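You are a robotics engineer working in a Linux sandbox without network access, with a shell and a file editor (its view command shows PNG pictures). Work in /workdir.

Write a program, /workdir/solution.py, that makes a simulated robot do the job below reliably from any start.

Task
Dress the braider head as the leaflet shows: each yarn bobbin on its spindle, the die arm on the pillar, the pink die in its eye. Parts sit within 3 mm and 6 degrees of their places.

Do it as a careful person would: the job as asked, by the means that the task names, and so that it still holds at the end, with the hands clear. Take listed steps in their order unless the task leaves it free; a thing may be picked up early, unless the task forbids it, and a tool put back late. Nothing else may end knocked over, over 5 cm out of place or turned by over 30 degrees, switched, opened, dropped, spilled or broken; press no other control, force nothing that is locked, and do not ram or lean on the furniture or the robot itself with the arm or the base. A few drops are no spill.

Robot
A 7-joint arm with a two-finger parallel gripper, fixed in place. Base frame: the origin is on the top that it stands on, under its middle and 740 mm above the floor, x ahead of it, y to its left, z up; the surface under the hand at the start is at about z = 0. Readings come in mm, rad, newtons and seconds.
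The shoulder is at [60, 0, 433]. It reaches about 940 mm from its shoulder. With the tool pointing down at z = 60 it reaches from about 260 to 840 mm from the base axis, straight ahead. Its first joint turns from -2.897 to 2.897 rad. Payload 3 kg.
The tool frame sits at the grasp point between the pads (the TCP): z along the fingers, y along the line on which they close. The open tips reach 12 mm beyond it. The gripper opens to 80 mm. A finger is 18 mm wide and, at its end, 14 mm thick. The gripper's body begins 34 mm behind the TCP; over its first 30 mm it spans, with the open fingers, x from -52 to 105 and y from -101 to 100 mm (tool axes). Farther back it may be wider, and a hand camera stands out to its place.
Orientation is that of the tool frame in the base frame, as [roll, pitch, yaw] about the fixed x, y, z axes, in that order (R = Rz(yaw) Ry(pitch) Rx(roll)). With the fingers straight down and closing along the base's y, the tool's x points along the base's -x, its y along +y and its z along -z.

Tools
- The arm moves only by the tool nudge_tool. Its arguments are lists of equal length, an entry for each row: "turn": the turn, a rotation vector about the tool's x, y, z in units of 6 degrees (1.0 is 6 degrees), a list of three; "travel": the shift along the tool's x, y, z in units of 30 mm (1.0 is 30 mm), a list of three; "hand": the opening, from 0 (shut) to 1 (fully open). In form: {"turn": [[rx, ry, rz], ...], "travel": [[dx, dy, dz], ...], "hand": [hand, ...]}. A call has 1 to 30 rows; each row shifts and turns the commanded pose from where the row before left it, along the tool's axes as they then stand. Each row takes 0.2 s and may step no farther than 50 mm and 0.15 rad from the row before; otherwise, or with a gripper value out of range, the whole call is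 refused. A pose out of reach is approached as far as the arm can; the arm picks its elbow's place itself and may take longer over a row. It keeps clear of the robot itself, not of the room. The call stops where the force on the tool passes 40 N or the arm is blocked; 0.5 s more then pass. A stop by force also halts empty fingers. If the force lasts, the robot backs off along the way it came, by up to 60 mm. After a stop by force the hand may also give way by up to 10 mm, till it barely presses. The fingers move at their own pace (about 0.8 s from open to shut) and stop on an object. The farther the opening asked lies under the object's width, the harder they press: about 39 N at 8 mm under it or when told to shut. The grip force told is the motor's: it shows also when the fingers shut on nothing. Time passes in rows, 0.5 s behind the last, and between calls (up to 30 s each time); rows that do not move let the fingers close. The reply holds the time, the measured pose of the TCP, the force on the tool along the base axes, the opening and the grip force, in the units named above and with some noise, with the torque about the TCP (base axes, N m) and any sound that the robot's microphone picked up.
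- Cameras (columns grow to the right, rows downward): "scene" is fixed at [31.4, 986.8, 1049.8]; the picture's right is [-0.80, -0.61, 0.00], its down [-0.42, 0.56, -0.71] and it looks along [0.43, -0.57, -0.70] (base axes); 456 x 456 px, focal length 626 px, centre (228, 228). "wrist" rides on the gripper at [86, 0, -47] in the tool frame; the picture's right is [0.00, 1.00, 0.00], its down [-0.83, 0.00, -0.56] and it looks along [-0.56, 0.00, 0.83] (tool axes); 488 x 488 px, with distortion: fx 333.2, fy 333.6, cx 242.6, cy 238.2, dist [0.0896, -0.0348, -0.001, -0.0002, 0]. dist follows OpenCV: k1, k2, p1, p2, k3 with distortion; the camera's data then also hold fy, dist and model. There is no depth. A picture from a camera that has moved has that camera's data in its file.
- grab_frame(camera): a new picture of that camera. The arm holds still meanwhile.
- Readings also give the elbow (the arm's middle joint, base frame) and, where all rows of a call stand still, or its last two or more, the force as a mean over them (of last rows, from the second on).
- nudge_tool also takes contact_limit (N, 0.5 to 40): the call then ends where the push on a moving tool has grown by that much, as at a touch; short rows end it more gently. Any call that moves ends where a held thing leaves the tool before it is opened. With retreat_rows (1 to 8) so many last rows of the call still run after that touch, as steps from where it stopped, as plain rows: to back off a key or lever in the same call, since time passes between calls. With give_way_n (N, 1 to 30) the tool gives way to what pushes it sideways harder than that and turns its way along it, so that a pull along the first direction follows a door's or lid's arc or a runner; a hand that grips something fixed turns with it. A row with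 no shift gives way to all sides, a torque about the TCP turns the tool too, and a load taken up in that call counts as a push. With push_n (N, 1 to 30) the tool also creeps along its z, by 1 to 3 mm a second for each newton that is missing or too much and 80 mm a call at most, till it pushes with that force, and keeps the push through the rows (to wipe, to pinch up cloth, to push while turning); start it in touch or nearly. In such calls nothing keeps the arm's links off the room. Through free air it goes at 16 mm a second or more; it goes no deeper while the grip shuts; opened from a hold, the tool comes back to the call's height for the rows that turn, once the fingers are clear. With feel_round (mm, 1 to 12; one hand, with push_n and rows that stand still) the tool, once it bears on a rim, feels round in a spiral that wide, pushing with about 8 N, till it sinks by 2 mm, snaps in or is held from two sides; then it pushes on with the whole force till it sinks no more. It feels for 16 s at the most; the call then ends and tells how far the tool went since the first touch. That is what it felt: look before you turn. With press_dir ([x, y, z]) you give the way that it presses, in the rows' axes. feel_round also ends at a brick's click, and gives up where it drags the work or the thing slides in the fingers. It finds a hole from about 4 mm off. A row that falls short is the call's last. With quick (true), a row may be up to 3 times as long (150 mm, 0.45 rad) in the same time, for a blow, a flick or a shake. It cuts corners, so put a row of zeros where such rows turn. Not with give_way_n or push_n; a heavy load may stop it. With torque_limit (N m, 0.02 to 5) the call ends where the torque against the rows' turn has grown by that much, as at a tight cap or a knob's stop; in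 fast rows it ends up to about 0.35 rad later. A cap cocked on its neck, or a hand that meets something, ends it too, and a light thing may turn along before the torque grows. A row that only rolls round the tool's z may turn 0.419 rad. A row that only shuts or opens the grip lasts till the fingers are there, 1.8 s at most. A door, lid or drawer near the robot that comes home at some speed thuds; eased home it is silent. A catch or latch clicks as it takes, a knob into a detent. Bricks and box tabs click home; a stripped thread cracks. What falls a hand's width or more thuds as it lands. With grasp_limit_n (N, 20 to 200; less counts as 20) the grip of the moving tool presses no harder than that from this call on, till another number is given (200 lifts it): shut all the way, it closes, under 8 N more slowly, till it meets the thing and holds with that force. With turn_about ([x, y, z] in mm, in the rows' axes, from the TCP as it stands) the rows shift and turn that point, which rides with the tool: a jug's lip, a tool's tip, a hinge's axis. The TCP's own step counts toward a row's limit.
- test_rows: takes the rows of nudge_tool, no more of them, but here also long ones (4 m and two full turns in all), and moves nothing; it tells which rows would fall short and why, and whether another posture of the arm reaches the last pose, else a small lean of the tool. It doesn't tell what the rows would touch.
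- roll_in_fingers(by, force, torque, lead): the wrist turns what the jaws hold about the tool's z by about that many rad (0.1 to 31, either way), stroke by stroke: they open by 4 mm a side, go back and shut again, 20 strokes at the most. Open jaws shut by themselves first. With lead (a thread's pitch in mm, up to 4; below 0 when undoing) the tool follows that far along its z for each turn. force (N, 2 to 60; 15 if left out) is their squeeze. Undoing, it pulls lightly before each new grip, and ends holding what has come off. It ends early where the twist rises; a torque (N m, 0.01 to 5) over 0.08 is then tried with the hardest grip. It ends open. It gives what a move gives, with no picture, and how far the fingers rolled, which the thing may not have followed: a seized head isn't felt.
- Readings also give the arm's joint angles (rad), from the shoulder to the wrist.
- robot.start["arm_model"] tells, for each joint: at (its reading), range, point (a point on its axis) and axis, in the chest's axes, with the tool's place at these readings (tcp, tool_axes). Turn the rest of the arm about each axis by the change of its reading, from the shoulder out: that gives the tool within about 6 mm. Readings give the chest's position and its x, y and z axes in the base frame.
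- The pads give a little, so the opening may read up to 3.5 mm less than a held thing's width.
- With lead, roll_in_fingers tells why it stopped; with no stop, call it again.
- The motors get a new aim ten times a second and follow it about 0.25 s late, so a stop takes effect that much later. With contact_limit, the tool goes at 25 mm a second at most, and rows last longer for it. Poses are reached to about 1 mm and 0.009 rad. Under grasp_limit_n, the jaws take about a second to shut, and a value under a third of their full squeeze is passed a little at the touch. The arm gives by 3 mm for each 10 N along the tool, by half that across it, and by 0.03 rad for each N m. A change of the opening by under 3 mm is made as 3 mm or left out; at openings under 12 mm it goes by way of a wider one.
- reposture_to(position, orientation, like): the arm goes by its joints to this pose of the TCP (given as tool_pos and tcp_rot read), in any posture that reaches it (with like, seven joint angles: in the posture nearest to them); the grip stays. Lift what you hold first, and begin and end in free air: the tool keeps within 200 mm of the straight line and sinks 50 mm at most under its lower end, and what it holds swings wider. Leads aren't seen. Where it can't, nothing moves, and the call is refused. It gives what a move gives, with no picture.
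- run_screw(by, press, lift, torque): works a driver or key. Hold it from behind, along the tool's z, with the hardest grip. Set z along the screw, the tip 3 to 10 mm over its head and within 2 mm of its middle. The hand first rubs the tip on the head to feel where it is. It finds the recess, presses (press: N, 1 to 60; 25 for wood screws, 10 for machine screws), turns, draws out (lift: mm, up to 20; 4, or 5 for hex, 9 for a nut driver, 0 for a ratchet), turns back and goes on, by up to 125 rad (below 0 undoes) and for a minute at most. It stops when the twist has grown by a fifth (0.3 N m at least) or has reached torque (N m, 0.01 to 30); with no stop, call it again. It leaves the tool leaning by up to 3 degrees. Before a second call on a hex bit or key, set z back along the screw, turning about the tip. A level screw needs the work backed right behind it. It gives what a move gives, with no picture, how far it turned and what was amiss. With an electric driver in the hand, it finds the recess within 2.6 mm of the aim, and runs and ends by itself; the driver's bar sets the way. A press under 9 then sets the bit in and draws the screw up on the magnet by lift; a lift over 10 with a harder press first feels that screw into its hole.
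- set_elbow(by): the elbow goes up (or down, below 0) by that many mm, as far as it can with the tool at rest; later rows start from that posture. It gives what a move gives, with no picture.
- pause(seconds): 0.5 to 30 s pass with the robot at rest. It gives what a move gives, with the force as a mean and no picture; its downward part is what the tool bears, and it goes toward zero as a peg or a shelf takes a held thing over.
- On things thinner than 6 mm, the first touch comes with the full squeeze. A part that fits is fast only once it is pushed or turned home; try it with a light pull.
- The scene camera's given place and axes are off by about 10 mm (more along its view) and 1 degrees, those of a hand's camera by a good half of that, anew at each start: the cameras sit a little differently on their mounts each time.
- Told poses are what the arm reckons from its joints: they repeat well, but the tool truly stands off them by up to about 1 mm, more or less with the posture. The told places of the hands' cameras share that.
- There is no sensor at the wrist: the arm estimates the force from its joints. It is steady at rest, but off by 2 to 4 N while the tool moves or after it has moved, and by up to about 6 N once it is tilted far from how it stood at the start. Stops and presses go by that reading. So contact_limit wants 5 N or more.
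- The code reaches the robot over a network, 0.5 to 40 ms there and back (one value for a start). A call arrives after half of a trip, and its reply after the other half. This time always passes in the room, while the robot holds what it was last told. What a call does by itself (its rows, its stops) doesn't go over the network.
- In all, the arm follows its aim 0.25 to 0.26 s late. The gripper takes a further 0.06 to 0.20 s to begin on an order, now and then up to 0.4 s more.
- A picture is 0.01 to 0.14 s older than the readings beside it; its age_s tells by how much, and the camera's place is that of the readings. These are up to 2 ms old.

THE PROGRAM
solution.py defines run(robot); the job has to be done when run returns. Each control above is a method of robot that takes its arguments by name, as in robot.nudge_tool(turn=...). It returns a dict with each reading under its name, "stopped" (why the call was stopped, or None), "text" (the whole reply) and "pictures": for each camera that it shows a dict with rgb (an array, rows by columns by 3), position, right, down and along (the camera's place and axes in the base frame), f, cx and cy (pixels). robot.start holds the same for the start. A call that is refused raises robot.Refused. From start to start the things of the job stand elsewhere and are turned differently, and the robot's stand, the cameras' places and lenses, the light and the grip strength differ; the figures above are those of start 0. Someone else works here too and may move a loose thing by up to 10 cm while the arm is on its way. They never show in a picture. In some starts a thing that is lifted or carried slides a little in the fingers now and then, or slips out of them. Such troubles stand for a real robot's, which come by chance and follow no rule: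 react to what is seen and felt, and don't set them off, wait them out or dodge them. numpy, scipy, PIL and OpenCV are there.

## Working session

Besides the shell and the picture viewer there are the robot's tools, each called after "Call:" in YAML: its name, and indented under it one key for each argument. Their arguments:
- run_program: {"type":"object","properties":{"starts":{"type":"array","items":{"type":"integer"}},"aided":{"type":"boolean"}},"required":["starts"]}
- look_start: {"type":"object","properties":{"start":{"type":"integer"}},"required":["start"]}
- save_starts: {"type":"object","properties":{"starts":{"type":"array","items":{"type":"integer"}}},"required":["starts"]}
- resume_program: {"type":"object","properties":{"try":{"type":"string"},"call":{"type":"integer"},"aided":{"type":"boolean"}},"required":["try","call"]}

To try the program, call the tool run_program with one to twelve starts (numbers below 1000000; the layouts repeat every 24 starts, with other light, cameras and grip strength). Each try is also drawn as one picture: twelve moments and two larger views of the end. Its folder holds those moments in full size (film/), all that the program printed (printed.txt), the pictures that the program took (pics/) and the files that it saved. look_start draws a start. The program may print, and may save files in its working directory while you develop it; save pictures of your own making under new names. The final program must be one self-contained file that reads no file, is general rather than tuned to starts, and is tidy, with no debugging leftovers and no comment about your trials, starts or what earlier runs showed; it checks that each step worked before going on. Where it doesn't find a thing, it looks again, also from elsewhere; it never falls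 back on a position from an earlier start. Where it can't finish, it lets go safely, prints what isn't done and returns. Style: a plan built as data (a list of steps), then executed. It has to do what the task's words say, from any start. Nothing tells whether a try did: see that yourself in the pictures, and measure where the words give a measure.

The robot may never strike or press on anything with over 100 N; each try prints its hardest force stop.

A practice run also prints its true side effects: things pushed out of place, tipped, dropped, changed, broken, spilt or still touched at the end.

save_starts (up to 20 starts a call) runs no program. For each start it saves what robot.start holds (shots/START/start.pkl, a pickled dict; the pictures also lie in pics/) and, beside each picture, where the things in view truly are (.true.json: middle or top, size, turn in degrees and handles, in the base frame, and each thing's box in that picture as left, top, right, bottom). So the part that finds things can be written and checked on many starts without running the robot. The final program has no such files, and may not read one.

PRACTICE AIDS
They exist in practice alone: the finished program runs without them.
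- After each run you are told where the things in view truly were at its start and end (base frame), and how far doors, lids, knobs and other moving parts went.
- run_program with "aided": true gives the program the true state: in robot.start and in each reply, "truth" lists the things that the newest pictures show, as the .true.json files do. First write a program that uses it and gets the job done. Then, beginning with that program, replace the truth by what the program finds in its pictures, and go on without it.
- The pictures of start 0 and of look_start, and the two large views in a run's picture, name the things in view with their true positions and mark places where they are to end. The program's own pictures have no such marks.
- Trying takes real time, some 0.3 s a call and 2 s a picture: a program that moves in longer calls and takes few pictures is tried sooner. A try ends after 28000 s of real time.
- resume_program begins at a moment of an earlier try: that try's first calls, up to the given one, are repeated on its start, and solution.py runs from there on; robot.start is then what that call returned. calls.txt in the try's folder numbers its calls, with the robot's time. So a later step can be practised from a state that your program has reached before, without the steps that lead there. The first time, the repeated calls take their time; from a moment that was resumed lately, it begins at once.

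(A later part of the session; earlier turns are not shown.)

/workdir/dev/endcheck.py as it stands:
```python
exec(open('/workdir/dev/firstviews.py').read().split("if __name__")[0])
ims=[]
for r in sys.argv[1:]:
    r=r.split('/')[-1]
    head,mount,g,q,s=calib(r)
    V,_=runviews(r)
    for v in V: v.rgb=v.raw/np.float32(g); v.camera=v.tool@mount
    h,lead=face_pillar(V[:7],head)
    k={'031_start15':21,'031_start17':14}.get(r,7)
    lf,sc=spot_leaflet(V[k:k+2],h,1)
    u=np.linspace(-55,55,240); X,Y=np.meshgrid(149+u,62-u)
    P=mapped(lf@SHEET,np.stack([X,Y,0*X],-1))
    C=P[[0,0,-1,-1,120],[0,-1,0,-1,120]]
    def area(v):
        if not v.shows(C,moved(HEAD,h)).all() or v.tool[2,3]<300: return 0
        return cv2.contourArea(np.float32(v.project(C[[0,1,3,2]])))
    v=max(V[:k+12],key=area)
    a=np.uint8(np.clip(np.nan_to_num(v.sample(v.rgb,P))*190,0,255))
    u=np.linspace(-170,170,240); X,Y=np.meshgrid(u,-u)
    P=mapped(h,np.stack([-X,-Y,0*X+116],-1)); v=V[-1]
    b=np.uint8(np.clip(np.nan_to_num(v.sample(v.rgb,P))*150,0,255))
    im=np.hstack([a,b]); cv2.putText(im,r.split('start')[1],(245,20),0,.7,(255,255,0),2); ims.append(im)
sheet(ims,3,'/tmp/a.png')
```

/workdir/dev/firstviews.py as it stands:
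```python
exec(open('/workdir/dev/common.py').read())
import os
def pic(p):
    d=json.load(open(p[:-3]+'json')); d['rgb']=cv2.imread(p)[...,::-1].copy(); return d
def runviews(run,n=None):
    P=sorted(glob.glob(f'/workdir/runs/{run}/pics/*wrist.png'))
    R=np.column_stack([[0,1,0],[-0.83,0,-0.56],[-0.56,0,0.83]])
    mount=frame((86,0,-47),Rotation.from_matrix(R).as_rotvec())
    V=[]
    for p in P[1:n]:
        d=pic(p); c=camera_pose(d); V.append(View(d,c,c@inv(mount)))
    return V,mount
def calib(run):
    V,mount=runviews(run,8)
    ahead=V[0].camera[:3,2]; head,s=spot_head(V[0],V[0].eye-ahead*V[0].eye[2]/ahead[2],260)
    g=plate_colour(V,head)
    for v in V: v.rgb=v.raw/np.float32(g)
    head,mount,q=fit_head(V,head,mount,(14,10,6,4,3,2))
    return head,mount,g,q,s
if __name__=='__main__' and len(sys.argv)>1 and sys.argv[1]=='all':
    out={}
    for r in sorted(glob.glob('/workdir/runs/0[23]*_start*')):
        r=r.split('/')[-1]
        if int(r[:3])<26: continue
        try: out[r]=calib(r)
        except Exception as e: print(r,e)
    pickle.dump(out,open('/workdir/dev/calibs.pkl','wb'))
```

Call:
run_program:
  starts: [180,181,182,183,184,185,186,187,188,189,190,191]

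```text
start 180: the program ran to its end; ended at 533 s after 341 calls; force stops 0; side effects: none; picture: runs/038_start180/film.png
truly, at the start (base frame, mm): yarn bobbin middle [392.0, -25.0, 35.0], turned -135.0 degrees; yarn bobbin middle [607.0, -280.0, 35.0], turned -152.0 degrees; yarn bobbin middle [570.0, -197.0, 35.0], turned 56.0 degrees; yarn bobbin middle [712.0, -349.0, 35.0], turned 31.0 degrees; yarn bobbin middle [432.0, -97.0, 35.0], turned 113.0 degrees; yarn bobbin middle [602.0, -501.0, 35.0], turned 24.0 degrees; yarn bobbin middle [548.0, -367.0, 35.0], turned 120.0 degrees; yarn bobbin middle [200.0, -192.0, 35.0], turned -163.0 degrees; die arm middle [232.0, 54.0, 12.0], turned -114.0 degrees; braiding die middle [469.0, -50.0, 14.0], turned -48.0 degrees; braider leaflet middle [357.0, -610.0, 133.0], turned 137.0 degrees
truly, at the end (base frame, mm): yarn bobbin middle [323.0, -212.0, 81.0], turned -136.0 degrees; yarn bobbin middle [485.0, -213.0, 81.0], turned -108.0 degrees; yarn bobbin middle [439.0, -165.0, 81.0], turned 38.0 degrees; yarn bobbin middle [370.0, -165.0, 81.0], turned 28.0 degrees; yarn bobbin middle [486.0, -280.0, 81.0], turned 113.0 degrees; yarn bobbin middle [438.0, -327.0, 81.0], turned 24.0 degrees; yarn bobbin middle [371.0, -328.0, 81.0], turned 104.0 degrees; yarn bobbin middle [323.0, -280.0, 81.0], turned -28.0 degrees; die arm middle [353.0, -298.0, 146.0], turned 135.0 degrees; braiding die middle [404.0, -246.0, 144.0], turned -79.0 degrees; braider leaflet middle [357.0, -610.0, 133.0], turned 137.0 degrees

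start 181: the program ran to its end; ended at 623 s after 410 calls; force stops 0; side effects: none; picture: runs/038_start181/film.png
truly, at the start (base frame, mm): yarn bobbin middle [720.0, 133.0, 35.0], turned 22.0 degrees; yarn bobbin middle [635.0, 272.0, 35.0], turned 129.0 degrees; yarn bobbin middle [662.0, 340.0, 35.0], turned -70.0 degrees; yarn bobbin middle [747.0, 278.0, 35.0], turned 150.0 degrees; yarn bobbin middle [359.0, 354.0, 35.0], turned 45.0 degrees; yarn bobbin middle [847.0, 167.0, 35.0], turned 61.0 degrees; yarn bobbin middle [738.0, 370.0, 35.0], turned -136.0 degrees; yarn bobbin middle [267.0, 261.0, 35.0], turned 14.0 degrees; die arm middle [266.0, 137.0, 12.0], turned 35.0 degrees; braiding die middle [269.0, 317.0, 14.0], turned -108.0 degrees
truly, at the end (base frame, mm): yarn bobbin middle [541.0, 245.0, 81.0], turned 37.0 degrees; yarn bobbin middle [494.0, 293.0, 81.0], turned 163.0 degrees; yarn bobbin middle [427.0, 293.0, 81.0], turned -26.0 degrees; yarn bobbin middle [542.0, 178.0, 81.0], turned 152.0 degrees; yarn bobbin middle [379.0, 178.0, 81.0], turned 0.0 degrees; yarn bobbin middle [427.0, 131.0, 81.0], turned 31.0 degrees; yarn bobbin middle [494.0, 131.0, 81.0], turned 80.0 degrees; yarn bobbin middle [378.0, 246.0, 81.0], turned 48.0 degrees; die arm middle [460.0, 139.0, 146.0], turned -180.0 degrees; braiding die middle [460.0, 212.0, 144.0], turned -135.0 degrees
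Setback at the spindle 8: stopped in row 5: the held thing left the tool; the commanded pose is now the measured one
Setback at the spindle 5: stopped in row 16: the held thing left the tool; the commanded pose is now the measured one

start 182: the program ran to its end; ended at 506 s after 338 calls; force stops 0; side effects: none; picture: runs/038_start182/film.png
truly, at the start (base frame, mm): yarn bobbin middle [278.0, -15.0, 35.0], turned 153.0 degrees; yarn bobbin middle [255.0, 71.0, 35.0], turned 1.0 degrees; yarn bobbin middle [595.0, 315.0, 35.0], turned -176.0 degrees; yarn bobbin middle [225.0, 162.0, 35.0], turned 125.0 degrees; yarn bobbin middle [542.0, 451.0, 35.0], turned -104.0 degrees; yarn bobbin middle [219.0, -92.0, 35.0], turned 161.0 degrees; yarn bobbin middle [372.0, 50.0, 35.0], turned 132.0 degrees; yarn bobbin middle [741.0, 442.0, 35.0], turned -141.0 degrees; die arm middle [479.0, 527.0, 12.0], turned 113.0 degrees; braiding die middle [534.0, 181.0, 14.0], turned -4.0 degrees
truly, at the end (base frame, mm): yarn bobbin middle [357.0, 221.0, 81.0], turned 123.0 degrees; yarn bobbin middle [308.0, 269.0, 81.0], turned 65.0 degrees; yarn bobbin middle [472.0, 269.0, 81.0], turned -176.0 degrees; yarn bobbin middle [356.0, 384.0, 81.0], turned 128.0 degrees; yarn bobbin middle [424.0, 384.0, 81.0], turned -104.0 degrees; yarn bobbin middle [424.0, 221.0, 81.0], turned 179.0 degrees; yarn bobbin middle [308.0, 336.0, 81.0], turned 162.0 degrees; yarn bobbin middle [472.0, 336.0, 81.0], turned -94.0 degrees; die arm middle [338.0, 355.0, 146.0], turned 45.0 degrees; braiding die middle [390.0, 303.0, 144.0], turned 13.0 degrees

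start 183: the program ran to its end; ended at 700 s after 429 calls; force stops 0; side effects: none; picture: runs/038_start183/film.png
truly, at the start (base frame, mm): yarn bobbin middle [585.0, 338.0, 35.0], turned -162.0 degrees; yarn bobbin middle [777.0, 331.0, 35.0], turned 108.0 degrees; yarn bobbin middle [464.0, 358.0, 35.0], turned 1.0 degrees; yarn bobbin middle [673.0, 191.0, 35.0], turned -161.0 degrees; yarn bobbin middle [211.0, 297.0, 35.0], turned 30.0 degrees; yarn bobbin middle [518.0, 367.0, 35.0], turned 28.0 degrees; yarn bobbin middle [893.0, 233.0, 35.0], turned 60.0 degrees; yarn bobbin middle [407.0, 379.0, 35.0], turned 179.0 degrees; die arm middle [260.0, 84.0, 12.0], turned 130.0 degrees; braiding die middle [283.0, 294.0, 14.0], turned 21.0 degrees
truly, at the end (base frame, mm): yarn bobbin middle [541.0, 246.0, 81.0], turned -147.0 degrees; yarn bobbin middle [542.0, 179.0, 81.0], turned 3.0 degrees; yarn bobbin middle [426.0, 294.0, 81.0], turned 61.0 degrees; yarn bobbin middle [426.0, 131.0, 81.0], turned -161.0 degrees; yarn bobbin middle [379.0, 178.0, 81.0], turned 0.0 degrees; yarn bobbin middle [494.0, 294.0, 81.0], turned 19.0 degrees; yarn bobbin middle [494.0, 130.0, 81.0], turned -120.0 degrees; yarn bobbin middle [378.0, 246.0, 81.0], turned 166.0 degrees; die arm middle [460.0, 139.0, 146.0], turned -180.0 degrees; braiding die middle [460.0, 212.0, 144.0], turned -8.0 degrees

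start 184: the program ran to its end; ended at 529 s after 347 calls; force stops 0; side effects: none; picture: runs/038_start184/film.png
truly, at the start (base frame, mm): yarn bobbin middle [769.0, -435.0, 35.0], turned 76.0 degrees; yarn bobbin middle [678.0, -332.0, 35.0], turned 1.0 degrees; yarn bobbin middle [294.0, 102.0, 35.0], turned 27.0 degrees; yarn bobbin middle [653.0, -425.0, 35.0], turned 162.0 degrees; yarn bobbin middle [415.0, 45.0, 35.0], turned -6.0 degrees; yarn bobbin middle [742.0, -174.0, 35.0], turned -15.0 degrees; yarn bobbin middle [603.0, -280.0, 35.0], turned 55.0 degrees; yarn bobbin middle [524.0, 12.0, 35.0], turned -93.0 degrees; die arm middle [318.0, -46.0, 12.0], turned 115.0 degrees; braiding die middle [316.0, 182.0, 14.0], turned -86.0 degrees; braider leaflet middle [363.0, -563.0, 133.0], turned 137.0 degrees
truly, at the end (base frame, mm): yarn bobbin middle [557.0, -208.0, 81.0], turned -13.0 degrees; yarn bobbin middle [509.0, -257.0, 81.0], turned 2.0 degrees; yarn bobbin middle [509.0, -94.0, 81.0], turned 42.0 degrees; yarn bobbin middle [393.0, -209.0, 81.0], turned 162.0 degrees; yarn bobbin middle [393.0, -142.0, 81.0], turned -36.0 degrees; yarn bobbin middle [557.0, -142.0, 81.0], turned -11.0 degrees; yarn bobbin middle [441.0, -257.0, 81.0], turned 55.0 degrees; yarn bobbin middle [441.0, -94.0, 81.0], turned -103.0 degrees; die arm middle [423.0, -228.0, 146.0], turned 135.0 degrees; braiding die middle [475.0, -176.0, 144.0], turned -147.0 degrees

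start 185: the program ran to its end; ended at 569 s after 361 calls; force stops 0; side effects: none; picture: runs/038_start185/film.png
truly, at the start (base frame, mm): yarn bobbin middle [116.0, -702.0, 35.0], turned -146.0 degrees; yarn bobbin middle [364.0, -599.0, 35.0], turned -113.0 degrees; yarn bobbin middle [251.0, -385.0, 35.0], turned 85.0 degrees; yarn bobbin middle [282.0, -628.0, 35.0], turned -150.0 degrees; yarn bobbin middle [247.0, -326.0, 35.0], turned -98.0 degrees; yarn bobbin middle [248.0, -804.0, 35.0], turned 4.0 degrees; yarn bobbin middle [197.0, -732.0, 35.0], turned 57.0 degrees; yarn bobbin middle [310.0, -364.0, 35.0], turned -72.0 degrees; die arm middle [149.0, -235.0, 12.0], turned -23.0 degrees; braiding die middle [261.0, -173.0, 14.0], turned -102.0 degrees
truly, at the end (base frame, mm): yarn bobbin middle [196.0, -591.0, 81.0], turned -101.0 degrees; yarn bobbin middle [243.0, -543.0, 81.0], turned -92.0 degrees; yarn bobbin middle [243.0, -477.0, 81.0], turned 85.0 degrees; yarn bobbin middle [80.0, -477.0, 81.0], turned -30.0 degrees; yarn bobbin middle [128.0, -428.0, 81.0], turned -97.0 degrees; yarn bobbin middle [128.0, -591.0, 81.0], turned -131.0 degrees; yarn bobbin middle [80.0, -544.0, 81.0], turned 28.0 degrees; yarn bobbin middle [195.0, -429.0, 81.0], turned -114.0 degrees; die arm middle [88.0, -510.0, 146.0], turned 90.0 degrees; braiding die middle [162.0, -510.0, 144.0], turned -147.0 degrees; braider leaflet middle [-64.0, -813.0, 133.0], turned 103.0 degrees
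Setback at the spindle 5: the white bobbin is no longer where it was

start 186: the program ran to its end; ended at 548 s after 345 calls; force stops 0; side effects: none; picture: runs/038_start186/film.png
truly, at the start (base frame, mm): yarn bobbin middle [278.0, -573.0, 35.0], turned 5.0 degrees; yarn bobbin middle [182.0, -762.0, 35.0], turned 100.0 degrees; yarn bobbin middle [15.0, -231.0, 35.0], turned -119.0 degrees; yarn bobbin middle [122.0, -587.0, 35.0], turned 123.0 degrees; yarn bobbin middle [264.0, -135.0, 35.0], turned 141.0 degrees; yarn bobbin middle [272.0, -822.0, 35.0], turned -57.0 degrees; yarn bobbin middle [224.0, -678.0, 35.0], turned -95.0 degrees; yarn bobbin middle [270.0, -68.0, 35.0], turned 74.0 degrees; die arm middle [330.0, -324.0, 12.0], turned 165.0 degrees; braiding die middle [223.0, -235.0, 14.0], turned -172.0 degrees
truly, at the end (base frame, mm): yarn bobbin middle [195.0, -491.0, 81.0], turned 5.0 degrees; yarn bobbin middle [129.0, -492.0, 81.0], turned 100.0 degrees; yarn bobbin middle [81.0, -444.0, 81.0], turned -89.0 degrees; yarn bobbin middle [80.0, -376.0, 81.0], turned -42.0 degrees; yarn bobbin middle [129.0, -328.0, 81.0], turned 141.0 degrees; yarn bobbin middle [243.0, -444.0, 81.0], turned -118.0 degrees; yarn bobbin middle [243.0, -376.0, 81.0], turned -80.0 degrees; yarn bobbin middle [195.0, -328.0, 81.0], turned 32.0 degrees; die arm middle [88.0, -410.0, 146.0], turned 90.0 degrees; braiding die middle [162.0, -410.0, 144.0], turned 157.0 degrees

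start 187: the program ran to its end; ended at 586 s after 391 calls; force stops 0; side effects: none; picture: runs/038_start187/film.png
truly, at the start (base frame, mm): yarn bobbin middle [436.0, -636.0, 35.0], turned -99.0 degrees; yarn bobbin middle [394.0, -707.0, 35.0], turned -102.0 degrees; yarn bobbin middle [282.0, 40.0, 35.0], turned 41.0 degrees; yarn bobbin middle [358.0, -236.0, 35.0], turned -80.0 degrees; yarn bobbin middle [40.0, -272.0, 35.0], turned -119.0 degrees; yarn bobbin middle [252.0, -635.0, 35.0], turned 28.0 degrees; yarn bobbin middle [438.0, -503.0, 35.0], turned -178.0 degrees; yarn bobbin middle [159.0, -302.0, 35.0], turned -22.0 degrees; die arm middle [348.0, -142.0, 12.0], turned 105.0 degrees; braiding die middle [201.0, -247.0, 14.0], turned 82.0 degrees
truly, at the end (base frame, mm): yarn bobbin middle [296.0, -491.0, 81.0], turned -114.0 degrees; yarn bobbin middle [343.0, -444.0, 81.0], turned -129.0 degrees; yarn bobbin middle [181.0, -443.0, 81.0], turned -49.0 degrees; yarn bobbin middle [295.0, -328.0, 81.0], turned -23.0 degrees; yarn bobbin middle [228.0, -328.0, 81.0], turned -74.0 degrees; yarn bobbin middle [228.0, -492.0, 81.0], turned 30.0 degrees; yarn bobbin middle [343.0, -376.0, 81.0], turned -178.0 degrees; yarn bobbin middle [181.0, -376.0, 81.0], turned -92.0 degrees; die arm middle [188.0, -410.0, 146.0], turned 90.0 degrees; braiding die middle [262.0, -410.0, 144.0], turned 82.0 degrees
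Setback at the spindle 3: the white bobbin is no longer where it was
Setback at the pillar: the die arm is no longer where it was

start 188: the program ran to its end; ended at 532 s after 345 calls; force stops 0; side effects: none; picture: runs/038_start188/film.png
truly, at the start (base frame, mm): yarn bobbin middle [607.0, -134.0, 35.0], turned -131.0 degrees; yarn bobbin middle [587.0, -487.0, 35.0], turned -26.0 degrees; yarn bobbin middle [505.0, -91.0, 35.0], turned -89.0 degrees; yarn bobbin middle [661.0, -334.0, 35.0], turned 64.0 degrees; yarn bobbin middle [272.0, 72.0, 35.0], turned 175.0 degrees; yarn bobbin middle [766.0, -403.0, 35.0], turned -154.0 degrees; yarn bobbin middle [722.0, -489.0, 35.0], turned 66.0 degrees; yarn bobbin middle [374.0, 17.0, 35.0], turned 169.0 degrees; die arm middle [238.0, -159.0, 12.0], turned -170.0 degrees; braiding die middle [407.0, -109.0, 14.0], turned -52.0 degrees; braider leaflet middle [367.0, -559.0, 133.0], turned 152.0 degrees
truly, at the end (base frame, mm): yarn bobbin middle [557.0, -280.0, 81.0], turned 20.0 degrees; yarn bobbin middle [394.0, -280.0, 81.0], turned -27.0 degrees; yarn bobbin middle [509.0, -165.0, 81.0], turned -58.0 degrees; yarn bobbin middle [557.0, -213.0, 81.0], turned 51.0 degrees; yarn bobbin middle [395.0, -213.0, 81.0], turned 40.0 degrees; yarn bobbin middle [509.0, -328.0, 81.0], turned 73.0 degrees; yarn bobbin middle [442.0, -327.0, 81.0], turned -129.0 degrees; yarn bobbin middle [441.0, -165.0, 81.0], turned 142.0 degrees; die arm middle [423.0, -298.0, 146.0], turned 135.0 degrees; braiding die middle [475.0, -246.0, 144.0], turned -127.0 degrees; braider leaflet middle [367.0, -559.0, 133.0], turned 152.0 degrees

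start 189: the program ran to its end; ended at 598 s after 382 calls; force stops 0; side effects: none; picture: runs/038_start189/film.png
truly, at the start (base frame, mm): yarn bobbin middle [711.0, 372.0, 35.0], turned 20.0 degrees; yarn bobbin middle [781.0, 358.0, 35.0], turned 75.0 degrees; yarn bobbin middle [154.0, 329.0, 35.0], turned -149.0 degrees; yarn bobbin middle [679.0, 300.0, 35.0], turned -100.0 degrees; yarn bobbin middle [313.0, 296.0, 35.0], turned -63.0 degrees; yarn bobbin middle [639.0, 211.0, 35.0], turned -48.0 degrees; yarn bobbin middle [714.0, 154.0, 35.0], turned -119.0 degrees; yarn bobbin middle [76.0, 375.0, 35.0], turned -10.0 degrees; die arm middle [280.0, 23.0, 12.0], turned 11.0 degrees; braiding die middle [316.0, 391.0, 14.0], turned 18.0 degrees; braider leaflet middle [771.0, -81.0, 133.0], turned -176.0 degrees
truly, at the end (base frame, mm): yarn bobbin middle [541.0, 246.0, 81.0], turned 80.0 degrees; yarn bobbin middle [493.0, 294.0, 81.0], turned 30.0 degrees; yarn bobbin middle [427.0, 293.0, 81.0], turned -162.0 degrees; yarn bobbin middle [426.0, 131.0, 81.0], turned 171.0 degrees; yarn bobbin middle [379.0, 178.0, 81.0], turned -49.0 degrees; yarn bobbin middle [541.0, 178.0, 81.0], turned -139.0 degrees; yarn bobbin middle [494.0, 131.0, 81.0], turned -119.0 degrees; yarn bobbin middle [379.0, 246.0, 81.0], turned -70.0 degrees; die arm middle [460.0, 139.0, 146.0], turned -180.0 degrees; braiding die middle [460.0, 212.0, 144.0], turned -13.0 degrees
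Setback at the spindle 4: stopped in row 11: the held thing left the tool; the commanded pose is now the measured one

start 190: the program ran to its end; ended at 537 s after 343 calls; force stops 0; side effects: none; picture: runs/038_start190/film.png
truly, at the start (base frame, mm): yarn bobbin middle [570.0, 358.0, 35.0], turned 135.0 degrees; yarn bobbin middle [591.0, 96.0, 35.0], turned 150.0 degrees; yarn bobbin middle [283.0, 295.0, 35.0], turned 106.0 degrees; yarn bobbin middle [626.0, 184.0, 35.0], turned -69.0 degrees; yarn bobbin middle [390.0, 375.0, 35.0], turned -100.0 degrees; yarn bobbin middle [641.0, 268.0, 35.0], turned -127.0 degrees; yarn bobbin middle [867.0, 263.0, 35.0], turned 117.0 degrees; yarn bobbin middle [156.0, 336.0, 35.0], turned -118.0 degrees; die arm middle [297.0, 93.0, 12.0], turned 156.0 degrees; braiding die middle [214.0, 347.0, 14.0], turned 130.0 degrees; braider leaflet middle [692.0, -144.0, 133.0], turned -179.0 degrees
truly, at the end (base frame, mm): yarn bobbin middle [541.0, 246.0, 81.0], turned 121.0 degrees; yarn bobbin middle [426.0, 131.0, 81.0], turned -30.0 degrees; yarn bobbin middle [427.0, 293.0, 81.0], turned 91.0 degrees; yarn bobbin middle [541.0, 179.0, 81.0], turned -159.0 degrees; yarn bobbin middle [378.0, 178.0, 81.0], turned -130.0 degrees; yarn bobbin middle [493.0, 293.0, 81.0], turned -55.0 degrees; yarn bobbin middle [494.0, 131.0, 81.0], turned -75.0 degrees; yarn bobbin middle [379.0, 247.0, 81.0], turned -146.0 degrees; die arm middle [460.0, 139.0, 146.0], turned -180.0 degrees; braiding die middle [459.0, 212.0, 144.0], turned 84.0 degrees

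start 191: the program ran to its end; ended at 642 s after 405 calls; force stops 0; side effects: none; picture: runs/038_start191/film.png
truly, at the start (base frame, mm): yarn bobbin middle [354.0, -287.0, 35.0], turned -89.0 degrees; yarn bobbin middle [107.0, -627.0, 35.0], turned 33.0 degrees; yarn bobbin middle [333.0, -563.0, 35.0], turned -28.0 degrees; yarn bobbin middle [63.0, -470.0, 35.0], turned -6.0 degrees; yarn bobbin middle [272.0, -557.0, 35.0], turned 97.0 degrees; yarn bobbin middle [192.0, -824.0, 35.0], turned 174.0 degrees; yarn bobbin middle [280.0, -758.0, 35.0], turned 103.0 degrees; yarn bobbin middle [280.0, -142.0, 35.0], turned 45.0 degrees; die arm middle [19.0, -208.0, 12.0], turned -123.0 degrees; braiding die middle [364.0, -341.0, 14.0], turned 179.0 degrees; braider leaflet middle [-137.0, -581.0, 133.0], turned 85.0 degrees
truly, at the end (base frame, mm): yarn bobbin middle [178.0, -329.0, 81.0], turned -134.0 degrees; yarn bobbin middle [131.0, -376.0, 81.0], turned 34.0 degrees; yarn bobbin middle [293.0, -377.0, 81.0], turned -28.0 degrees; yarn bobbin middle [293.0, -443.0, 81.0], turned 11.0 degrees; yarn bobbin middle [246.0, -492.0, 81.0], turned 126.0 degrees; yarn bobbin middle [179.0, -491.0, 81.0], turned 33.0 degrees; yarn bobbin middle [130.0, -444.0, 81.0], turned -137.0 degrees; yarn bobbin middle [246.0, -329.0, 81.0], turned 30.0 degrees; die arm middle [138.0, -410.0, 146.0], turned 90.0 degrees; braiding die middle [212.0, -410.0, 144.0], turned 161.0 degrees
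Setback at the spindle 3: stopped in row 5: the held thing left the tool; the commanded pose is now the measured one
```

Call:
run_program:
  starts: [192,193,194,195,196,197,198,199,200,201,202,203]

```text
start 192: the program ran to its end; ended at 732 s after 469 calls; force stops 0; side effects: none; picture: runs/039_start192/film.png
truly, at the start (base frame, mm): yarn bobbin middle [905.0, 156.0, 35.0], turned -1.0 degrees; yarn bobbin middle [638.0, 104.0, 35.0], turned 150.0 degrees; yarn bobbin middle [605.0, 218.0, 35.0], turned 27.0 degrees; yarn bobbin middle [725.0, 329.0, 35.0], turned -136.0 degrees; yarn bobbin middle [492.0, 325.0, 35.0], turned -171.0 degrees; yarn bobbin middle [778.0, 147.0, 35.0], turned -34.0 degrees; yarn bobbin middle [592.0, 291.0, 35.0], turned -97.0 degrees; yarn bobbin middle [277.0, 328.0, 35.0], turned -95.0 degrees; die arm middle [309.0, -48.0, 12.0], turned -8.0 degrees; braiding die middle [201.0, 175.0, 14.0], turned 7.0 degrees; braider leaflet middle [740.0, -83.0, 133.0], turned 170.0 degrees
truly, at the end (base frame, mm): yarn bobbin middle [492.0, 195.0, 81.0], turned 87.0 degrees; yarn bobbin middle [377.0, 81.0, 81.0], turned 166.0 degrees; yarn bobbin middle [444.0, 81.0, 81.0], turned -12.0 degrees; yarn bobbin middle [444.0, 244.0, 81.0], turned -136.0 degrees; yarn bobbin middle [329.0, 128.0, 81.0], turned -179.0 degrees; yarn bobbin middle [492.0, 128.0, 81.0], turned -34.0 degrees; yarn bobbin middle [377.0, 243.0, 81.0], turned -52.0 degrees; yarn bobbin middle [329.0, 195.0, 81.0], turned -148.0 degrees; die arm middle [410.0, 89.0, 146.0], turned -180.0 degrees; braiding die middle [410.0, 162.0, 144.0], turned -23.0 degrees
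Setback at the spindle 2: stopped in row 5: the held thing left the tool; the commanded pose is now the measured one
Setback at the spindle 8: the blue bobbin is no longer where it was
Setback at the spindle 3: stopped in row 7: the held thing left the tool; the commanded pose is now the measured one

start 193: the program ran to its end; ended at 621 s after 411 calls; force stops 0; side effects: none; picture: runs/039_start193/film.png
truly, at the start (base frame, mm): yarn bobbin middle [285.0, -726.0, 35.0], turned -52.0 degrees; yarn bobbin middle [293.0, -632.0, 35.0], turned 44.0 degrees; yarn bobbin middle [378.0, -311.0, 35.0], turned 82.0 degrees; yarn bobbin middle [403.0, -580.0, 35.0], turned -47.0 degrees; yarn bobbin middle [380.0, -210.0, 35.0], turned 53.0 degrees; yarn bobbin middle [377.0, -784.0, 35.0], turned 140.0 degrees; yarn bobbin middle [201.0, -770.0, 35.0], turned -129.0 degrees; yarn bobbin middle [376.0, -437.0, 35.0], turned -26.0 degrees; die arm middle [240.0, -168.0, 12.0], turned -114.0 degrees; braiding die middle [89.0, -272.0, 14.0], turned 143.0 degrees
truly, at the end (base frame, mm): yarn bobbin middle [246.0, -542.0, 81.0], turned -54.0 degrees; yarn bobbin middle [130.0, -426.0, 81.0], turned 13.0 degrees; yarn bobbin middle [293.0, -427.0, 81.0], turned 52.0 degrees; yarn bobbin middle [293.0, -493.0, 81.0], turned -45.0 degrees; yarn bobbin middle [179.0, -379.0, 81.0], turned 8.0 degrees; yarn bobbin middle [179.0, -541.0, 81.0], turned -10.0 degrees; yarn bobbin middle [131.0, -494.0, 81.0], turned -154.0 degrees; yarn bobbin middle [246.0, -378.0, 81.0], turned -27.0 degrees; die arm middle [138.0, -460.0, 146.0], turned 90.0 degrees; braiding die middle [212.0, -460.0, 144.0], turned 159.0 degrees; braider leaflet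 middle [-25.0, -664.0, 133.0], turned 101.0 degrees
Setback at the spindle 3: stopped in row 6: the held thing left the tool; the commanded pose is now the measured one
Setback at the spindle 3: stopped in row 15: the held thing left the tool; the commanded pose is now the measured one

start 194: the program ran to its end; ended at 535 s after 339 calls; force stops 0; side effects: none; picture: runs/039_start194/film.png
truly, at the start (base frame, mm): yarn bobbin middle [394.0, -788.0, 35.0], turned -122.0 degrees; yarn bobbin middle [237.0, -599.0, 35.0], turned -10.0 degrees; yarn bobbin middle [426.0, -406.0, 35.0], turned -77.0 degrees; yarn bobbin middle [314.0, -627.0, 35.0], turned -128.0 degrees; yarn bobbin middle [320.0, -18.0, 35.0], turned -61.0 degrees; yarn bobbin middle [189.0, -703.0, 35.0], turned 95.0 degrees; yarn bobbin middle [425.0, -673.0, 35.0], turned -10.0 degrees; yarn bobbin middle [379.0, -232.0, 35.0], turned 24.0 degrees; die arm middle [234.0, -132.0, 12.0], turned -110.0 degrees; braiding die middle [308.0, -254.0, 14.0], turned -51.0 degrees
truly, at the end (base frame, mm): yarn bobbin middle [296.0, -492.0, 81.0], turned 59.0 degrees; yarn bobbin middle [228.0, -492.0, 81.0], turned 8.0 degrees; yarn bobbin middle [343.0, -376.0, 81.0], turned -17.0 degrees; yarn bobbin middle [343.0, -444.0, 81.0], turned -110.0 degrees; yarn bobbin middle [228.0, -328.0, 81.0], turned -105.0 degrees; yarn bobbin middle [181.0, -376.0, 81.0], turned 96.0 degrees; yarn bobbin middle [180.0, -444.0, 81.0], turned 65.0 degrees; yarn bobbin middle [295.0, -328.0, 81.0], turned 7.0 degrees; die arm middle [188.0, -410.0, 146.0], turned 90.0 degrees; braiding die middle [262.0, -410.0, 144.0], turned -67.0 degrees

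start 195: the program ran to its end; ended at 535 s after 344 calls; force stops 0; side effects: none; picture: runs/039_start195/film.png
truly, at the start (base frame, mm): yarn bobbin middle [366.0, -215.0, 35.0], turned 93.0 degrees; yarn bobbin middle [568.0, -639.0, 35.0], turned -134.0 degrees; yarn bobbin middle [126.0, -353.0, 35.0], turned 52.0 degrees; yarn bobbin middle [641.0, -542.0, 35.0], turned -16.0 degrees; yarn bobbin middle [329.0, -139.0, 35.0], turned -44.0 degrees; yarn bobbin middle [486.0, -491.0, 35.0], turned 161.0 degrees; yarn bobbin middle [484.0, -699.0, 35.0], turned 49.0 degrees; yarn bobbin middle [235.0, -142.0, 35.0], turned -138.0 degrees; die arm middle [66.0, -284.0, 12.0], turned -20.0 degrees; braiding die middle [265.0, -52.0, 14.0], turned -157.0 degrees
truly, at the end (base frame, mm): yarn bobbin middle [415.0, -421.0, 81.0], turned 78.0 degrees; yarn bobbin middle [253.0, -422.0, 81.0], turned -146.0 degrees; yarn bobbin middle [368.0, -307.0, 81.0], turned 127.0 degrees; yarn bobbin middle [415.0, -355.0, 81.0], turned -25.0 degrees; yarn bobbin middle [253.0, -354.0, 81.0], turned -119.0 degrees; yarn bobbin middle [368.0, -469.0, 81.0], turned 91.0 degrees; yarn bobbin middle [300.0, -469.0, 81.0], turned -99.0 degrees; yarn bobbin middle [300.0, -306.0, 81.0], turned -123.0 degrees; die arm middle [282.0, -439.0, 146.0], turned 135.0 degrees; braiding die middle [333.0, -387.0, 144.0], turned 158.0 degrees

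start 196: the program ran to its end; ended at 618 s after 397 calls; force stops 0; side effects: none; picture: runs/039_start196/film.png
truly, at the start (base frame, mm): yarn bobbin middle [710.0, 113.0, 35.0], turned 43.0 degrees; yarn bobbin middle [624.0, 308.0, 35.0], turned 157.0 degrees; yarn bobbin middle [231.0, 277.0, 35.0], turned 60.0 degrees; yarn bobbin middle [805.0, 114.0, 35.0], turned 54.0 degrees; yarn bobbin middle [291.0, 124.0, 35.0], turned -149.0 degrees; yarn bobbin middle [675.0, 238.0, 35.0], turned -124.0 degrees; yarn bobbin middle [804.0, 190.0, 35.0], turned 112.0 degrees; yarn bobbin middle [447.0, 322.0, 35.0], turned -22.0 degrees; die arm middle [340.0, 10.0, 12.0], turned -79.0 degrees; braiding die middle [359.0, 152.0, 14.0], turned -161.0 degrees
truly, at the end (base frame, mm): yarn bobbin middle [590.0, 196.0, 81.0], turned 59.0 degrees; yarn bobbin middle [544.0, 243.0, 81.0], turned 99.0 degrees; yarn bobbin middle [477.0, 244.0, 81.0], turned 30.0 degrees; yarn bobbin middle [591.0, 128.0, 81.0], turned 53.0 degrees; yarn bobbin middle [429.0, 128.0, 81.0], turned -164.0 degrees; yarn bobbin middle [477.0, 81.0, 81.0], turned -151.0 degrees; yarn bobbin middle [544.0, 82.0, 81.0], turned 82.0 degrees; yarn bobbin middle [429.0, 195.0, 81.0], turned 98.0 degrees; die arm middle [510.0, 89.0, 146.0], turned -180.0 degrees; braiding die middle [510.0, 162.0, 144.0], turned -161.0 degrees; braider leaflet middle [709.0, -111.0, 133.0], turned -164.0 degrees
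Setback at the spindle 3: the fingers missed the white bobbin

start 197: the program ran to its end; ended at 587 s after 375 calls; force stops 0; side effects: none; picture: runs/039_start197/film.png
truly, at the start (base frame, mm): yarn bobbin middle [623.0, -377.0, 35.0], turned 132.0 degrees; yarn bobbin middle [619.0, -507.0, 35.0], turned 37.0 degrees; yarn bobbin middle [343.0, -118.0, 35.0], turned 45.0 degrees; yarn bobbin middle [661.0, -450.0, 35.0], turned 17.0 degrees; yarn bobbin middle [266.0, 37.0, 35.0], turned -143.0 degrees; yarn bobbin middle [532.0, -464.0, 35.0], turned -97.0 degrees; yarn bobbin middle [731.0, -437.0, 35.0], turned 43.0 degrees; yarn bobbin middle [386.0, -20.0, 35.0], turned -38.0 degrees; die arm middle [552.0, -143.0, 12.0], turned 35.0 degrees; braiding die middle [275.0, -167.0, 14.0], turned -138.0 degrees
truly, at the end (base frame, mm): yarn bobbin middle [522.0, -315.0, 81.0], turned 87.0 degrees; yarn bobbin middle [474.0, -362.0, 81.0], turned 71.0 degrees; yarn bobbin middle [474.0, -200.0, 81.0], turned 45.0 degrees; yarn bobbin middle [522.0, -247.0, 81.0], turned 33.0 degrees; yarn bobbin middle [359.0, -247.0, 81.0], turned 81.0 degrees; yarn bobbin middle [359.0, -315.0, 81.0], turned -82.0 degrees; yarn bobbin middle [406.0, -362.0, 81.0], turned -152.0 degrees; yarn bobbin middle [407.0, -200.0, 81.0], turned -73.0 degrees; die arm middle [388.0, -334.0, 146.0], turned 135.0 degrees; braiding die middle [440.0, -282.0, 144.0], turned -138.0 degrees
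Setback at the spindle 7: stopped in row 15: the held thing left the tool; the commanded pose is now the measured one

start 198: the program ran to its end; ended at 532 s after 356 calls; force stops 0; side effects: none; picture: runs/039_start198/film.png
truly, at the start (base frame, mm): yarn bobbin middle [599.0, 336.0, 35.0], turned 117.0 degrees; yarn bobbin middle [806.0, 259.0, 35.0], turned 13.0 degrees; yarn bobbin middle [358.0, 76.0, 35.0], turned 1.0 degrees; yarn bobbin middle [836.0, 339.0, 35.0], turned -171.0 degrees; yarn bobbin middle [295.0, 170.0, 35.0], turned 101.0 degrees; yarn bobbin middle [652.0, 155.0, 35.0], turned 135.0 degrees; yarn bobbin middle [707.0, 354.0, 35.0], turned -22.0 degrees; yarn bobbin middle [308.0, 256.0, 35.0], turned -7.0 degrees; die arm middle [390.0, 377.0, 12.0], turned -65.0 degrees; braiding die middle [256.0, 308.0, 14.0], turned -7.0 degrees
truly, at the end (base frame, mm): yarn bobbin middle [541.0, 246.0, 81.0], turned 149.0 degrees; yarn bobbin middle [542.0, 178.0, 81.0], turned 14.0 degrees; yarn bobbin middle [493.0, 131.0, 81.0], turned -45.0 degrees; yarn bobbin middle [494.0, 294.0, 81.0], turned 128.0 degrees; yarn bobbin middle [379.0, 178.0, 81.0], turned 86.0 degrees; yarn bobbin middle [427.0, 131.0, 81.0], turned 152.0 degrees; yarn bobbin middle [426.0, 294.0, 81.0], turned -12.0 degrees; yarn bobbin middle [379.0, 246.0, 81.0], turned 38.0 degrees; die arm middle [460.0, 139.0, 146.0], turned -180.0 degrees; braiding die middle [460.0, 212.0, 144.0], turned -38.0 degrees; braider leaflet middle [623.0, -108.0, 133.0], turned -174.0 degrees
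Setback at the spindle 6: the red bobbin is no longer where it was

start 199: the program ran to its end; ended at 599 s after 378 calls; force stops 0; side effects: none; picture: runs/039_start199/film.png
truly, at the start (base frame, mm): yarn bobbin middle [416.0, 428.0, 35.0], turned 130.0 degrees; yarn bobbin middle [846.0, 338.0, 35.0], turned 32.0 degrees; yarn bobbin middle [319.0, 448.0, 35.0], turned 37.0 degrees; yarn bobbin middle [598.0, 200.0, 35.0], turned 92.0 degrees; yarn bobbin middle [34.0, 319.0, 35.0], turned 61.0 degrees; yarn bobbin middle [514.0, 415.0, 35.0], turned -159.0 degrees; yarn bobbin middle [591.0, 434.0, 35.0], turned -66.0 degrees; yarn bobbin middle [219.0, 459.0, 35.0], turned -67.0 degrees; die arm middle [190.0, 336.0, 12.0], turned 62.0 degrees; braiding die middle [243.0, 222.0, 14.0], turned -178.0 degrees
truly, at the end (base frame, mm): yarn bobbin middle [492.0, 296.0, 81.0], turned -5.0 degrees; yarn bobbin middle [491.0, 229.0, 81.0], turned -107.0 degrees; yarn bobbin middle [376.0, 343.0, 81.0], turned 37.0 degrees; yarn bobbin middle [376.0, 181.0, 81.0], turned 108.0 degrees; yarn bobbin middle [329.0, 229.0, 81.0], turned 37.0 degrees; yarn bobbin middle [443.0, 343.0, 81.0], turned 141.0 degrees; yarn bobbin middle [444.0, 181.0, 81.0], turned -81.0 degrees; yarn bobbin middle [329.0, 296.0, 81.0], turned -98.0 degrees; die arm middle [410.0, 189.0, 146.0], turned -180.0 degrees; braiding die middle [409.0, 262.0, 144.0], turned 167.0 degrees
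Setback at the spindle 2: stopped in row 7: the held thing left the tool; the commanded pose is now the measured one

start 200: the program ran to its end; ended at 726 s after 449 calls; force stops 0; side effects: none; picture: runs/039_start200/film.png
truly, at the start (base frame, mm): yarn bobbin middle [809.0, -394.0, 35.0], turned -159.0 degrees; yarn bobbin middle [630.0, -173.0, 35.0], turned 117.0 degrees; yarn bobbin middle [348.0, -31.0, 35.0], turned 101.0 degrees; yarn bobbin middle [743.0, -514.0, 35.0], turned 73.0 degrees; yarn bobbin middle [311.0, 153.0, 35.0], turned 128.0 degrees; yarn bobbin middle [438.0, -357.0, 35.0], turned -106.0 degrees; yarn bobbin middle [746.0, -317.0, 35.0], turned 133.0 degrees; yarn bobbin middle [274.0, 52.0, 35.0], turned 75.0 degrees; die arm middle [151.0, -200.0, 12.0], turned -30.0 degrees; braiding die middle [255.0, 107.0, 14.0], turned 138.0 degrees
truly, at the end (base frame, mm): yarn bobbin middle [486.0, -209.0, 81.0], turned 175.0 degrees; yarn bobbin middle [486.0, -142.0, 81.0], turned 117.0 degrees; yarn bobbin middle [439.0, -94.0, 81.0], turned 32.0 degrees; yarn bobbin middle [438.0, -257.0, 81.0], turned 138.0 degrees; yarn bobbin middle [323.0, -141.0, 81.0], turned 68.0 degrees; yarn bobbin middle [324.0, -209.0, 81.0], turned -76.0 degrees; yarn bobbin middle [371.0, -256.0, 81.0], turned -152.0 degrees; yarn bobbin middle [371.0, -93.0, 81.0], turned 46.0 degrees; die arm middle [353.0, -228.0, 146.0], turned 135.0 degrees; braiding die middle [405.0, -176.0, 144.0], turned 81.0 degrees
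Setback at the spindle 6: stopped in row 15: the held thing left the tool; the commanded pose is now the measured one
Setback at the spindle 4: stopped in row 13: the held thing left the tool; the commanded pose is now the measured one

start 201: the program ran to its end; ended at 636 s after 396 calls; force stops 0; side effects: none; picture: runs/039_start201/film.png
truly, at the start (base frame, mm): yarn bobbin middle [496.0, 135.0, 35.0], turned 144.0 degrees; yarn bobbin middle [595.0, 103.0, 35.0], turned 62.0 degrees; yarn bobbin middle [325.0, -3.0, 35.0], turned -80.0 degrees; yarn bobbin middle [914.0, 116.0, 35.0], turned -175.0 degrees; yarn bobbin middle [251.0, 119.0, 35.0], turned 152.0 degrees; yarn bobbin middle [807.0, -48.0, 35.0], turned -165.0 degrees; yarn bobbin middle [705.0, 34.0, 35.0], turned -130.0 degrees; yarn bobbin middle [314.0, -99.0, 35.0], turned -67.0 degrees; die arm middle [229.0, -153.0, 12.0], turned 12.0 degrees; braiding die middle [360.0, 123.0, 14.0], turned -16.0 degrees
truly, at the end (base frame, mm): yarn bobbin middle [592.0, -5.0, 81.0], turned 129.0 degrees; yarn bobbin middle [543.0, 44.0, 81.0], turned 107.0 degrees; yarn bobbin middle [477.0, 43.0, 81.0], turned -80.0 degrees; yarn bobbin middle [592.0, -72.0, 81.0], turned -87.0 degrees; yarn bobbin middle [429.0, -72.0, 81.0], turned 47.0 degrees; yarn bobbin middle [477.0, -119.0, 81.0], turned -180.0 degrees; yarn bobbin middle [544.0, -120.0, 81.0], turned -145.0 degrees; yarn bobbin middle [428.0, -5.0, 81.0], turned -36.0 degrees; die arm middle [510.0, -111.0, 146.0], turned -180.0 degrees; braiding die middle [510.0, -38.0, 144.0], turned -46.0 degrees; braider leaflet middle [663.0, -352.0, 133.0], turned 177.0 degrees

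start 202: the program ran to its end; ended at 564 s after 347 calls; force stops 0; side effects: none; picture: runs/039_start202/film.png
truly, at the start (base frame, mm): yarn bobbin middle [705.0, -349.0, 35.0], turned 124.0 degrees; yarn bobbin middle [611.0, -220.0, 35.0], turned -169.0 degrees; yarn bobbin middle [167.0, -272.0, 35.0], turned 47.0 degrees; yarn bobbin middle [679.0, -250.0, 35.0], turned -104.0 degrees; yarn bobbin middle [482.0, -30.0, 35.0], turned 3.0 degrees; yarn bobbin middle [430.0, -393.0, 35.0], turned -25.0 degrees; yarn bobbin middle [786.0, -348.0, 35.0], turned 42.0 degrees; yarn bobbin middle [345.0, 102.0, 35.0], turned 109.0 degrees; die arm middle [244.0, 46.0, 12.0], turned -106.0 degrees; braiding die middle [243.0, 196.0, 14.0], turned 128.0 degrees; braider leaflet middle [304.0, -536.0, 133.0], turned 135.0 degrees
truly, at the end (base frame, mm): yarn bobbin middle [521.0, -245.0, 81.0], turned 124.0 degrees; yarn bobbin middle [522.0, -177.0, 81.0], turned 131.0 degrees; yarn bobbin middle [406.0, -292.0, 81.0], turned 122.0 degrees; yarn bobbin middle [473.0, -292.0, 81.0], turned -119.0 degrees; yarn bobbin middle [358.0, -177.0, 81.0], turned -43.0 degrees; yarn bobbin middle [359.0, -245.0, 81.0], turned 155.0 degrees; yarn bobbin middle [474.0, -130.0, 81.0], turned 176.0 degrees; yarn bobbin middle [407.0, -130.0, 81.0], turned 64.0 degrees; die arm middle [388.0, -263.0, 146.0], turned 135.0 degrees; braiding die middle [439.0, -211.0, 144.0], turned 53.0 degrees; braider leaflet middle [304.0, -536.0, 133.0], turned 135.0 degrees

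start 203: the program ran to its end; ended at 565 s after 366 calls; force stops 0; side effects: none; picture: runs/039_start203/film.png
truly, at the start (base frame, mm): yarn bobbin middle [850.0, 314.0, 35.0], turned -16.0 degrees; yarn bobbin middle [750.0, 290.0, 35.0], turned 92.0 degrees; yarn bobbin middle [249.0, 312.0, 35.0], turned -67.0 degrees; yarn bobbin middle [620.0, 302.0, 35.0], turned 11.0 degrees; yarn bobbin middle [446.0, 325.0, 35.0], turned -160.0 degrees; yarn bobbin middle [680.0, 229.0, 35.0], turned 73.0 degrees; yarn bobbin middle [683.0, 129.0, 35.0], turned 41.0 degrees; yarn bobbin middle [296.0, 220.0, 35.0], turned 115.0 degrees; die arm middle [288.0, -2.0, 12.0], turned -81.0 degrees; braiding die middle [326.0, 295.0, 14.0], turned 145.0 degrees
truly, at the end (base frame, mm): yarn bobbin middle [591.0, 195.0, 81.0], turned -62.0 degrees; yarn bobbin middle [592.0, 129.0, 81.0], turned 78.0 degrees; yarn bobbin middle [477.0, 244.0, 81.0], turned -97.0 degrees; yarn bobbin middle [544.0, 243.0, 81.0], turned -65.0 degrees; yarn bobbin middle [428.0, 128.0, 81.0], turned 155.0 degrees; yarn bobbin middle [477.0, 81.0, 81.0], turned 58.0 degrees; yarn bobbin middle [544.0, 82.0, 81.0], turned 41.0 degrees; yarn bobbin middle [429.0, 195.0, 81.0], turned 101.0 degrees; die arm middle [510.0, 89.0, 146.0], turned 180.0 degrees; braiding die middle [511.0, 162.0, 144.0], turned 115.0 degrees
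Setback at the spindle 6: the red bobbin is no longer where it was
```

```bash
cd /workdir; python3 dev/endcheck.py runs/038_start* runs/039_start*; python3 - <<'E'
import cv2
im=cv2.imread('/tmp/a.png'); h=im.shape[0]//2
import numpy as np
cv2.imwrite('/tmp/a2.png',cv2.resize(np.hstack([im[:h],im[h:]]),None,fx=.6,fy=.6,interpolation=cv2.INTER_AREA))
E
echo slips; grep -c "left the tool" runs/03[89]_*/printed.txt | grep -v ':0'; cat runs/03[89]_*/printed.txt | grep -c "left the tool"; echo moved; grep -c "no longer" runs/03[89]_*/printed.txt | grep -v ':0'; grep -l "Not done" runs/03[89]_*/printed.txt; cmp solution.py /tmp/final_v3.py && cmp solution.py runs/039_start203/solution.py && echo same
python3 - <<'E'
import re
L=[l.split() for l in open('/workdir/runs/039_start196/calls.txt')]
print(' '.join(f"{l[0]}:{l[1]}:{l[3][:4]}" for l in L[165:205]))
E
ls runs/039_start196/pics/*.png | sed 's/.*\///;s/_wrist.png//' | tr '\n' ' '
```

```text
slips
runs/038_start181/printed.txt:2
runs/038_start189/printed.txt:1
runs/038_start191/printed.txt:1
runs/039_start192/printed.txt:2
runs/039_start193/printed.txt:2
runs/039_start197/printed.txt:1
runs/039_start199/printed.txt:1
runs/039_start200/printed.txt:2
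12
moved
runs/038_start185/printed.txt:1
runs/038_start187/printed.txt:2
runs/039_start192/printed.txt:1
runs/039_start198/printed.txt:1
runs/039_start203/printed.txt:1
same
166:261.9:nudg 167:262.0:grab 168:263.5:nudg 169:266.9:nudg 170:266.9:test 171:268.5:nudg 172:269.4:nudg 173:269.5:grab 174:273.5:nudg 175:277.4:nudg 176:277.4:grab 177:279.2:nudg 178:282.1:nudg 179:286.0:nudg 180:288.5:nudg 181:289.9:nudg 182:290.8:nudg 183:292.7:nudg 184:292.8:grab 185:292.9:test 186:295.0:nudg 187:296.1:nudg 188:297.1:nudg 189:299.5:repo 190:300.8:nudg 191:300.8:grab 192:302.0:test 193:304.3:nudg 194:304.4:grab 195:305.9:nudg 196:309.2:nudg 197:309.3:test 198:310.6:nudg 199:311.5:nudg 200:312.9:nudg 201:313.8:nudg 202:313.9:test 203:316.4:nudg 204:317.5:nudg 205:318.4:nudg
000_scene.png 000 003 007 010 014 018 022 025 029 032 037 045 052 059 066 069 073 077 084 086 096 105 108 115 117 127 135 138 145 148 157 165 168 175 177 186 194 197 204 207 216 224 227 242 246 253 258 261 268 271 280 287 291 297 299 308 315 318 325 327 335 344 349 352 359 362 376 379 382 388 392 400 408 413 417 423 425 432 441 
```

View /tmp/a2.png

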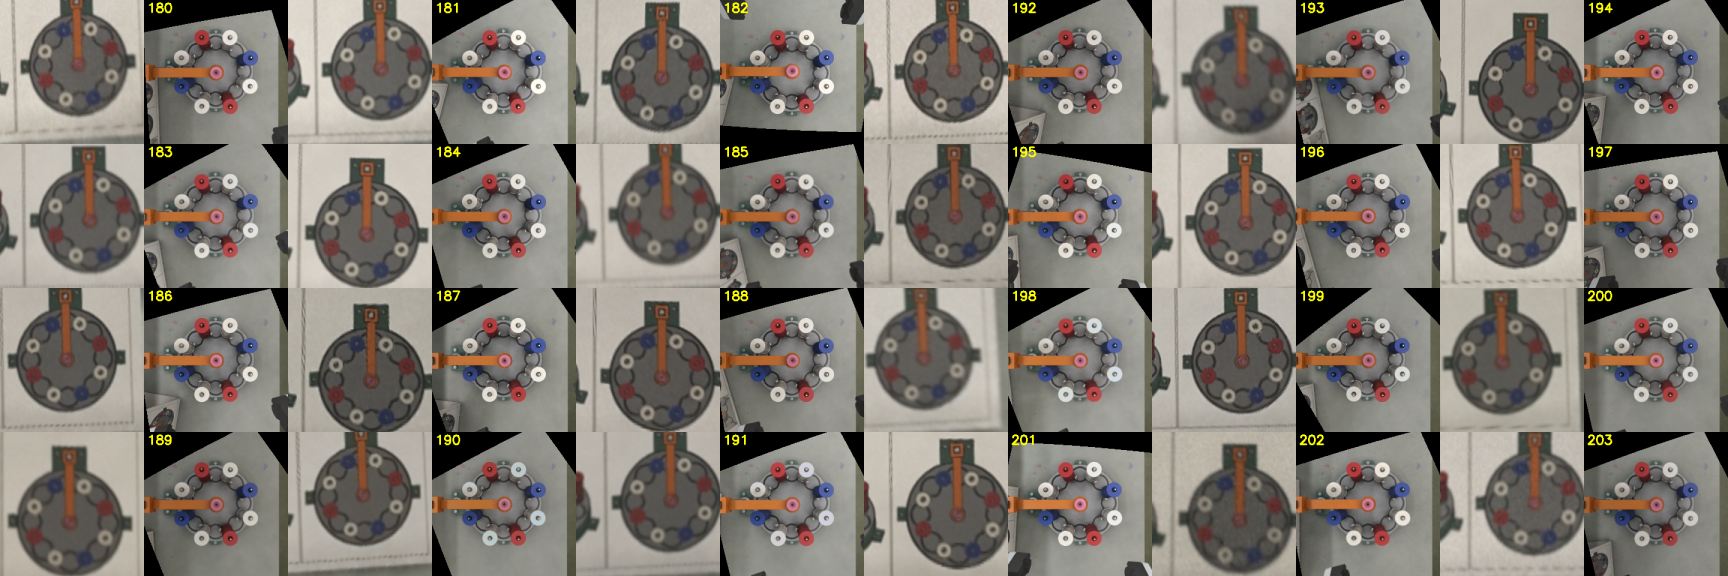

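```bash
cd /workdir; python3 - <<'E'
import cv2,numpy as np
ims=[]
for n in ['224','227','242','246']:
    im=cv2.imread(f'runs/039_start196/pics/{n}_wrist.png'); cv2.putText(im,n,(5,25),0,.9,(0,255,255),2); ims.append(cv2.resize(im,(340,340),interpolation=cv2.INTER_AREA))
cv2.imwrite('/tmp/b.png',np.hstack(ims))
E
python3 -m py_compile solution.py && echo compiles; wc -l solution.py
```

```text
compiles
1618 solution.py
```

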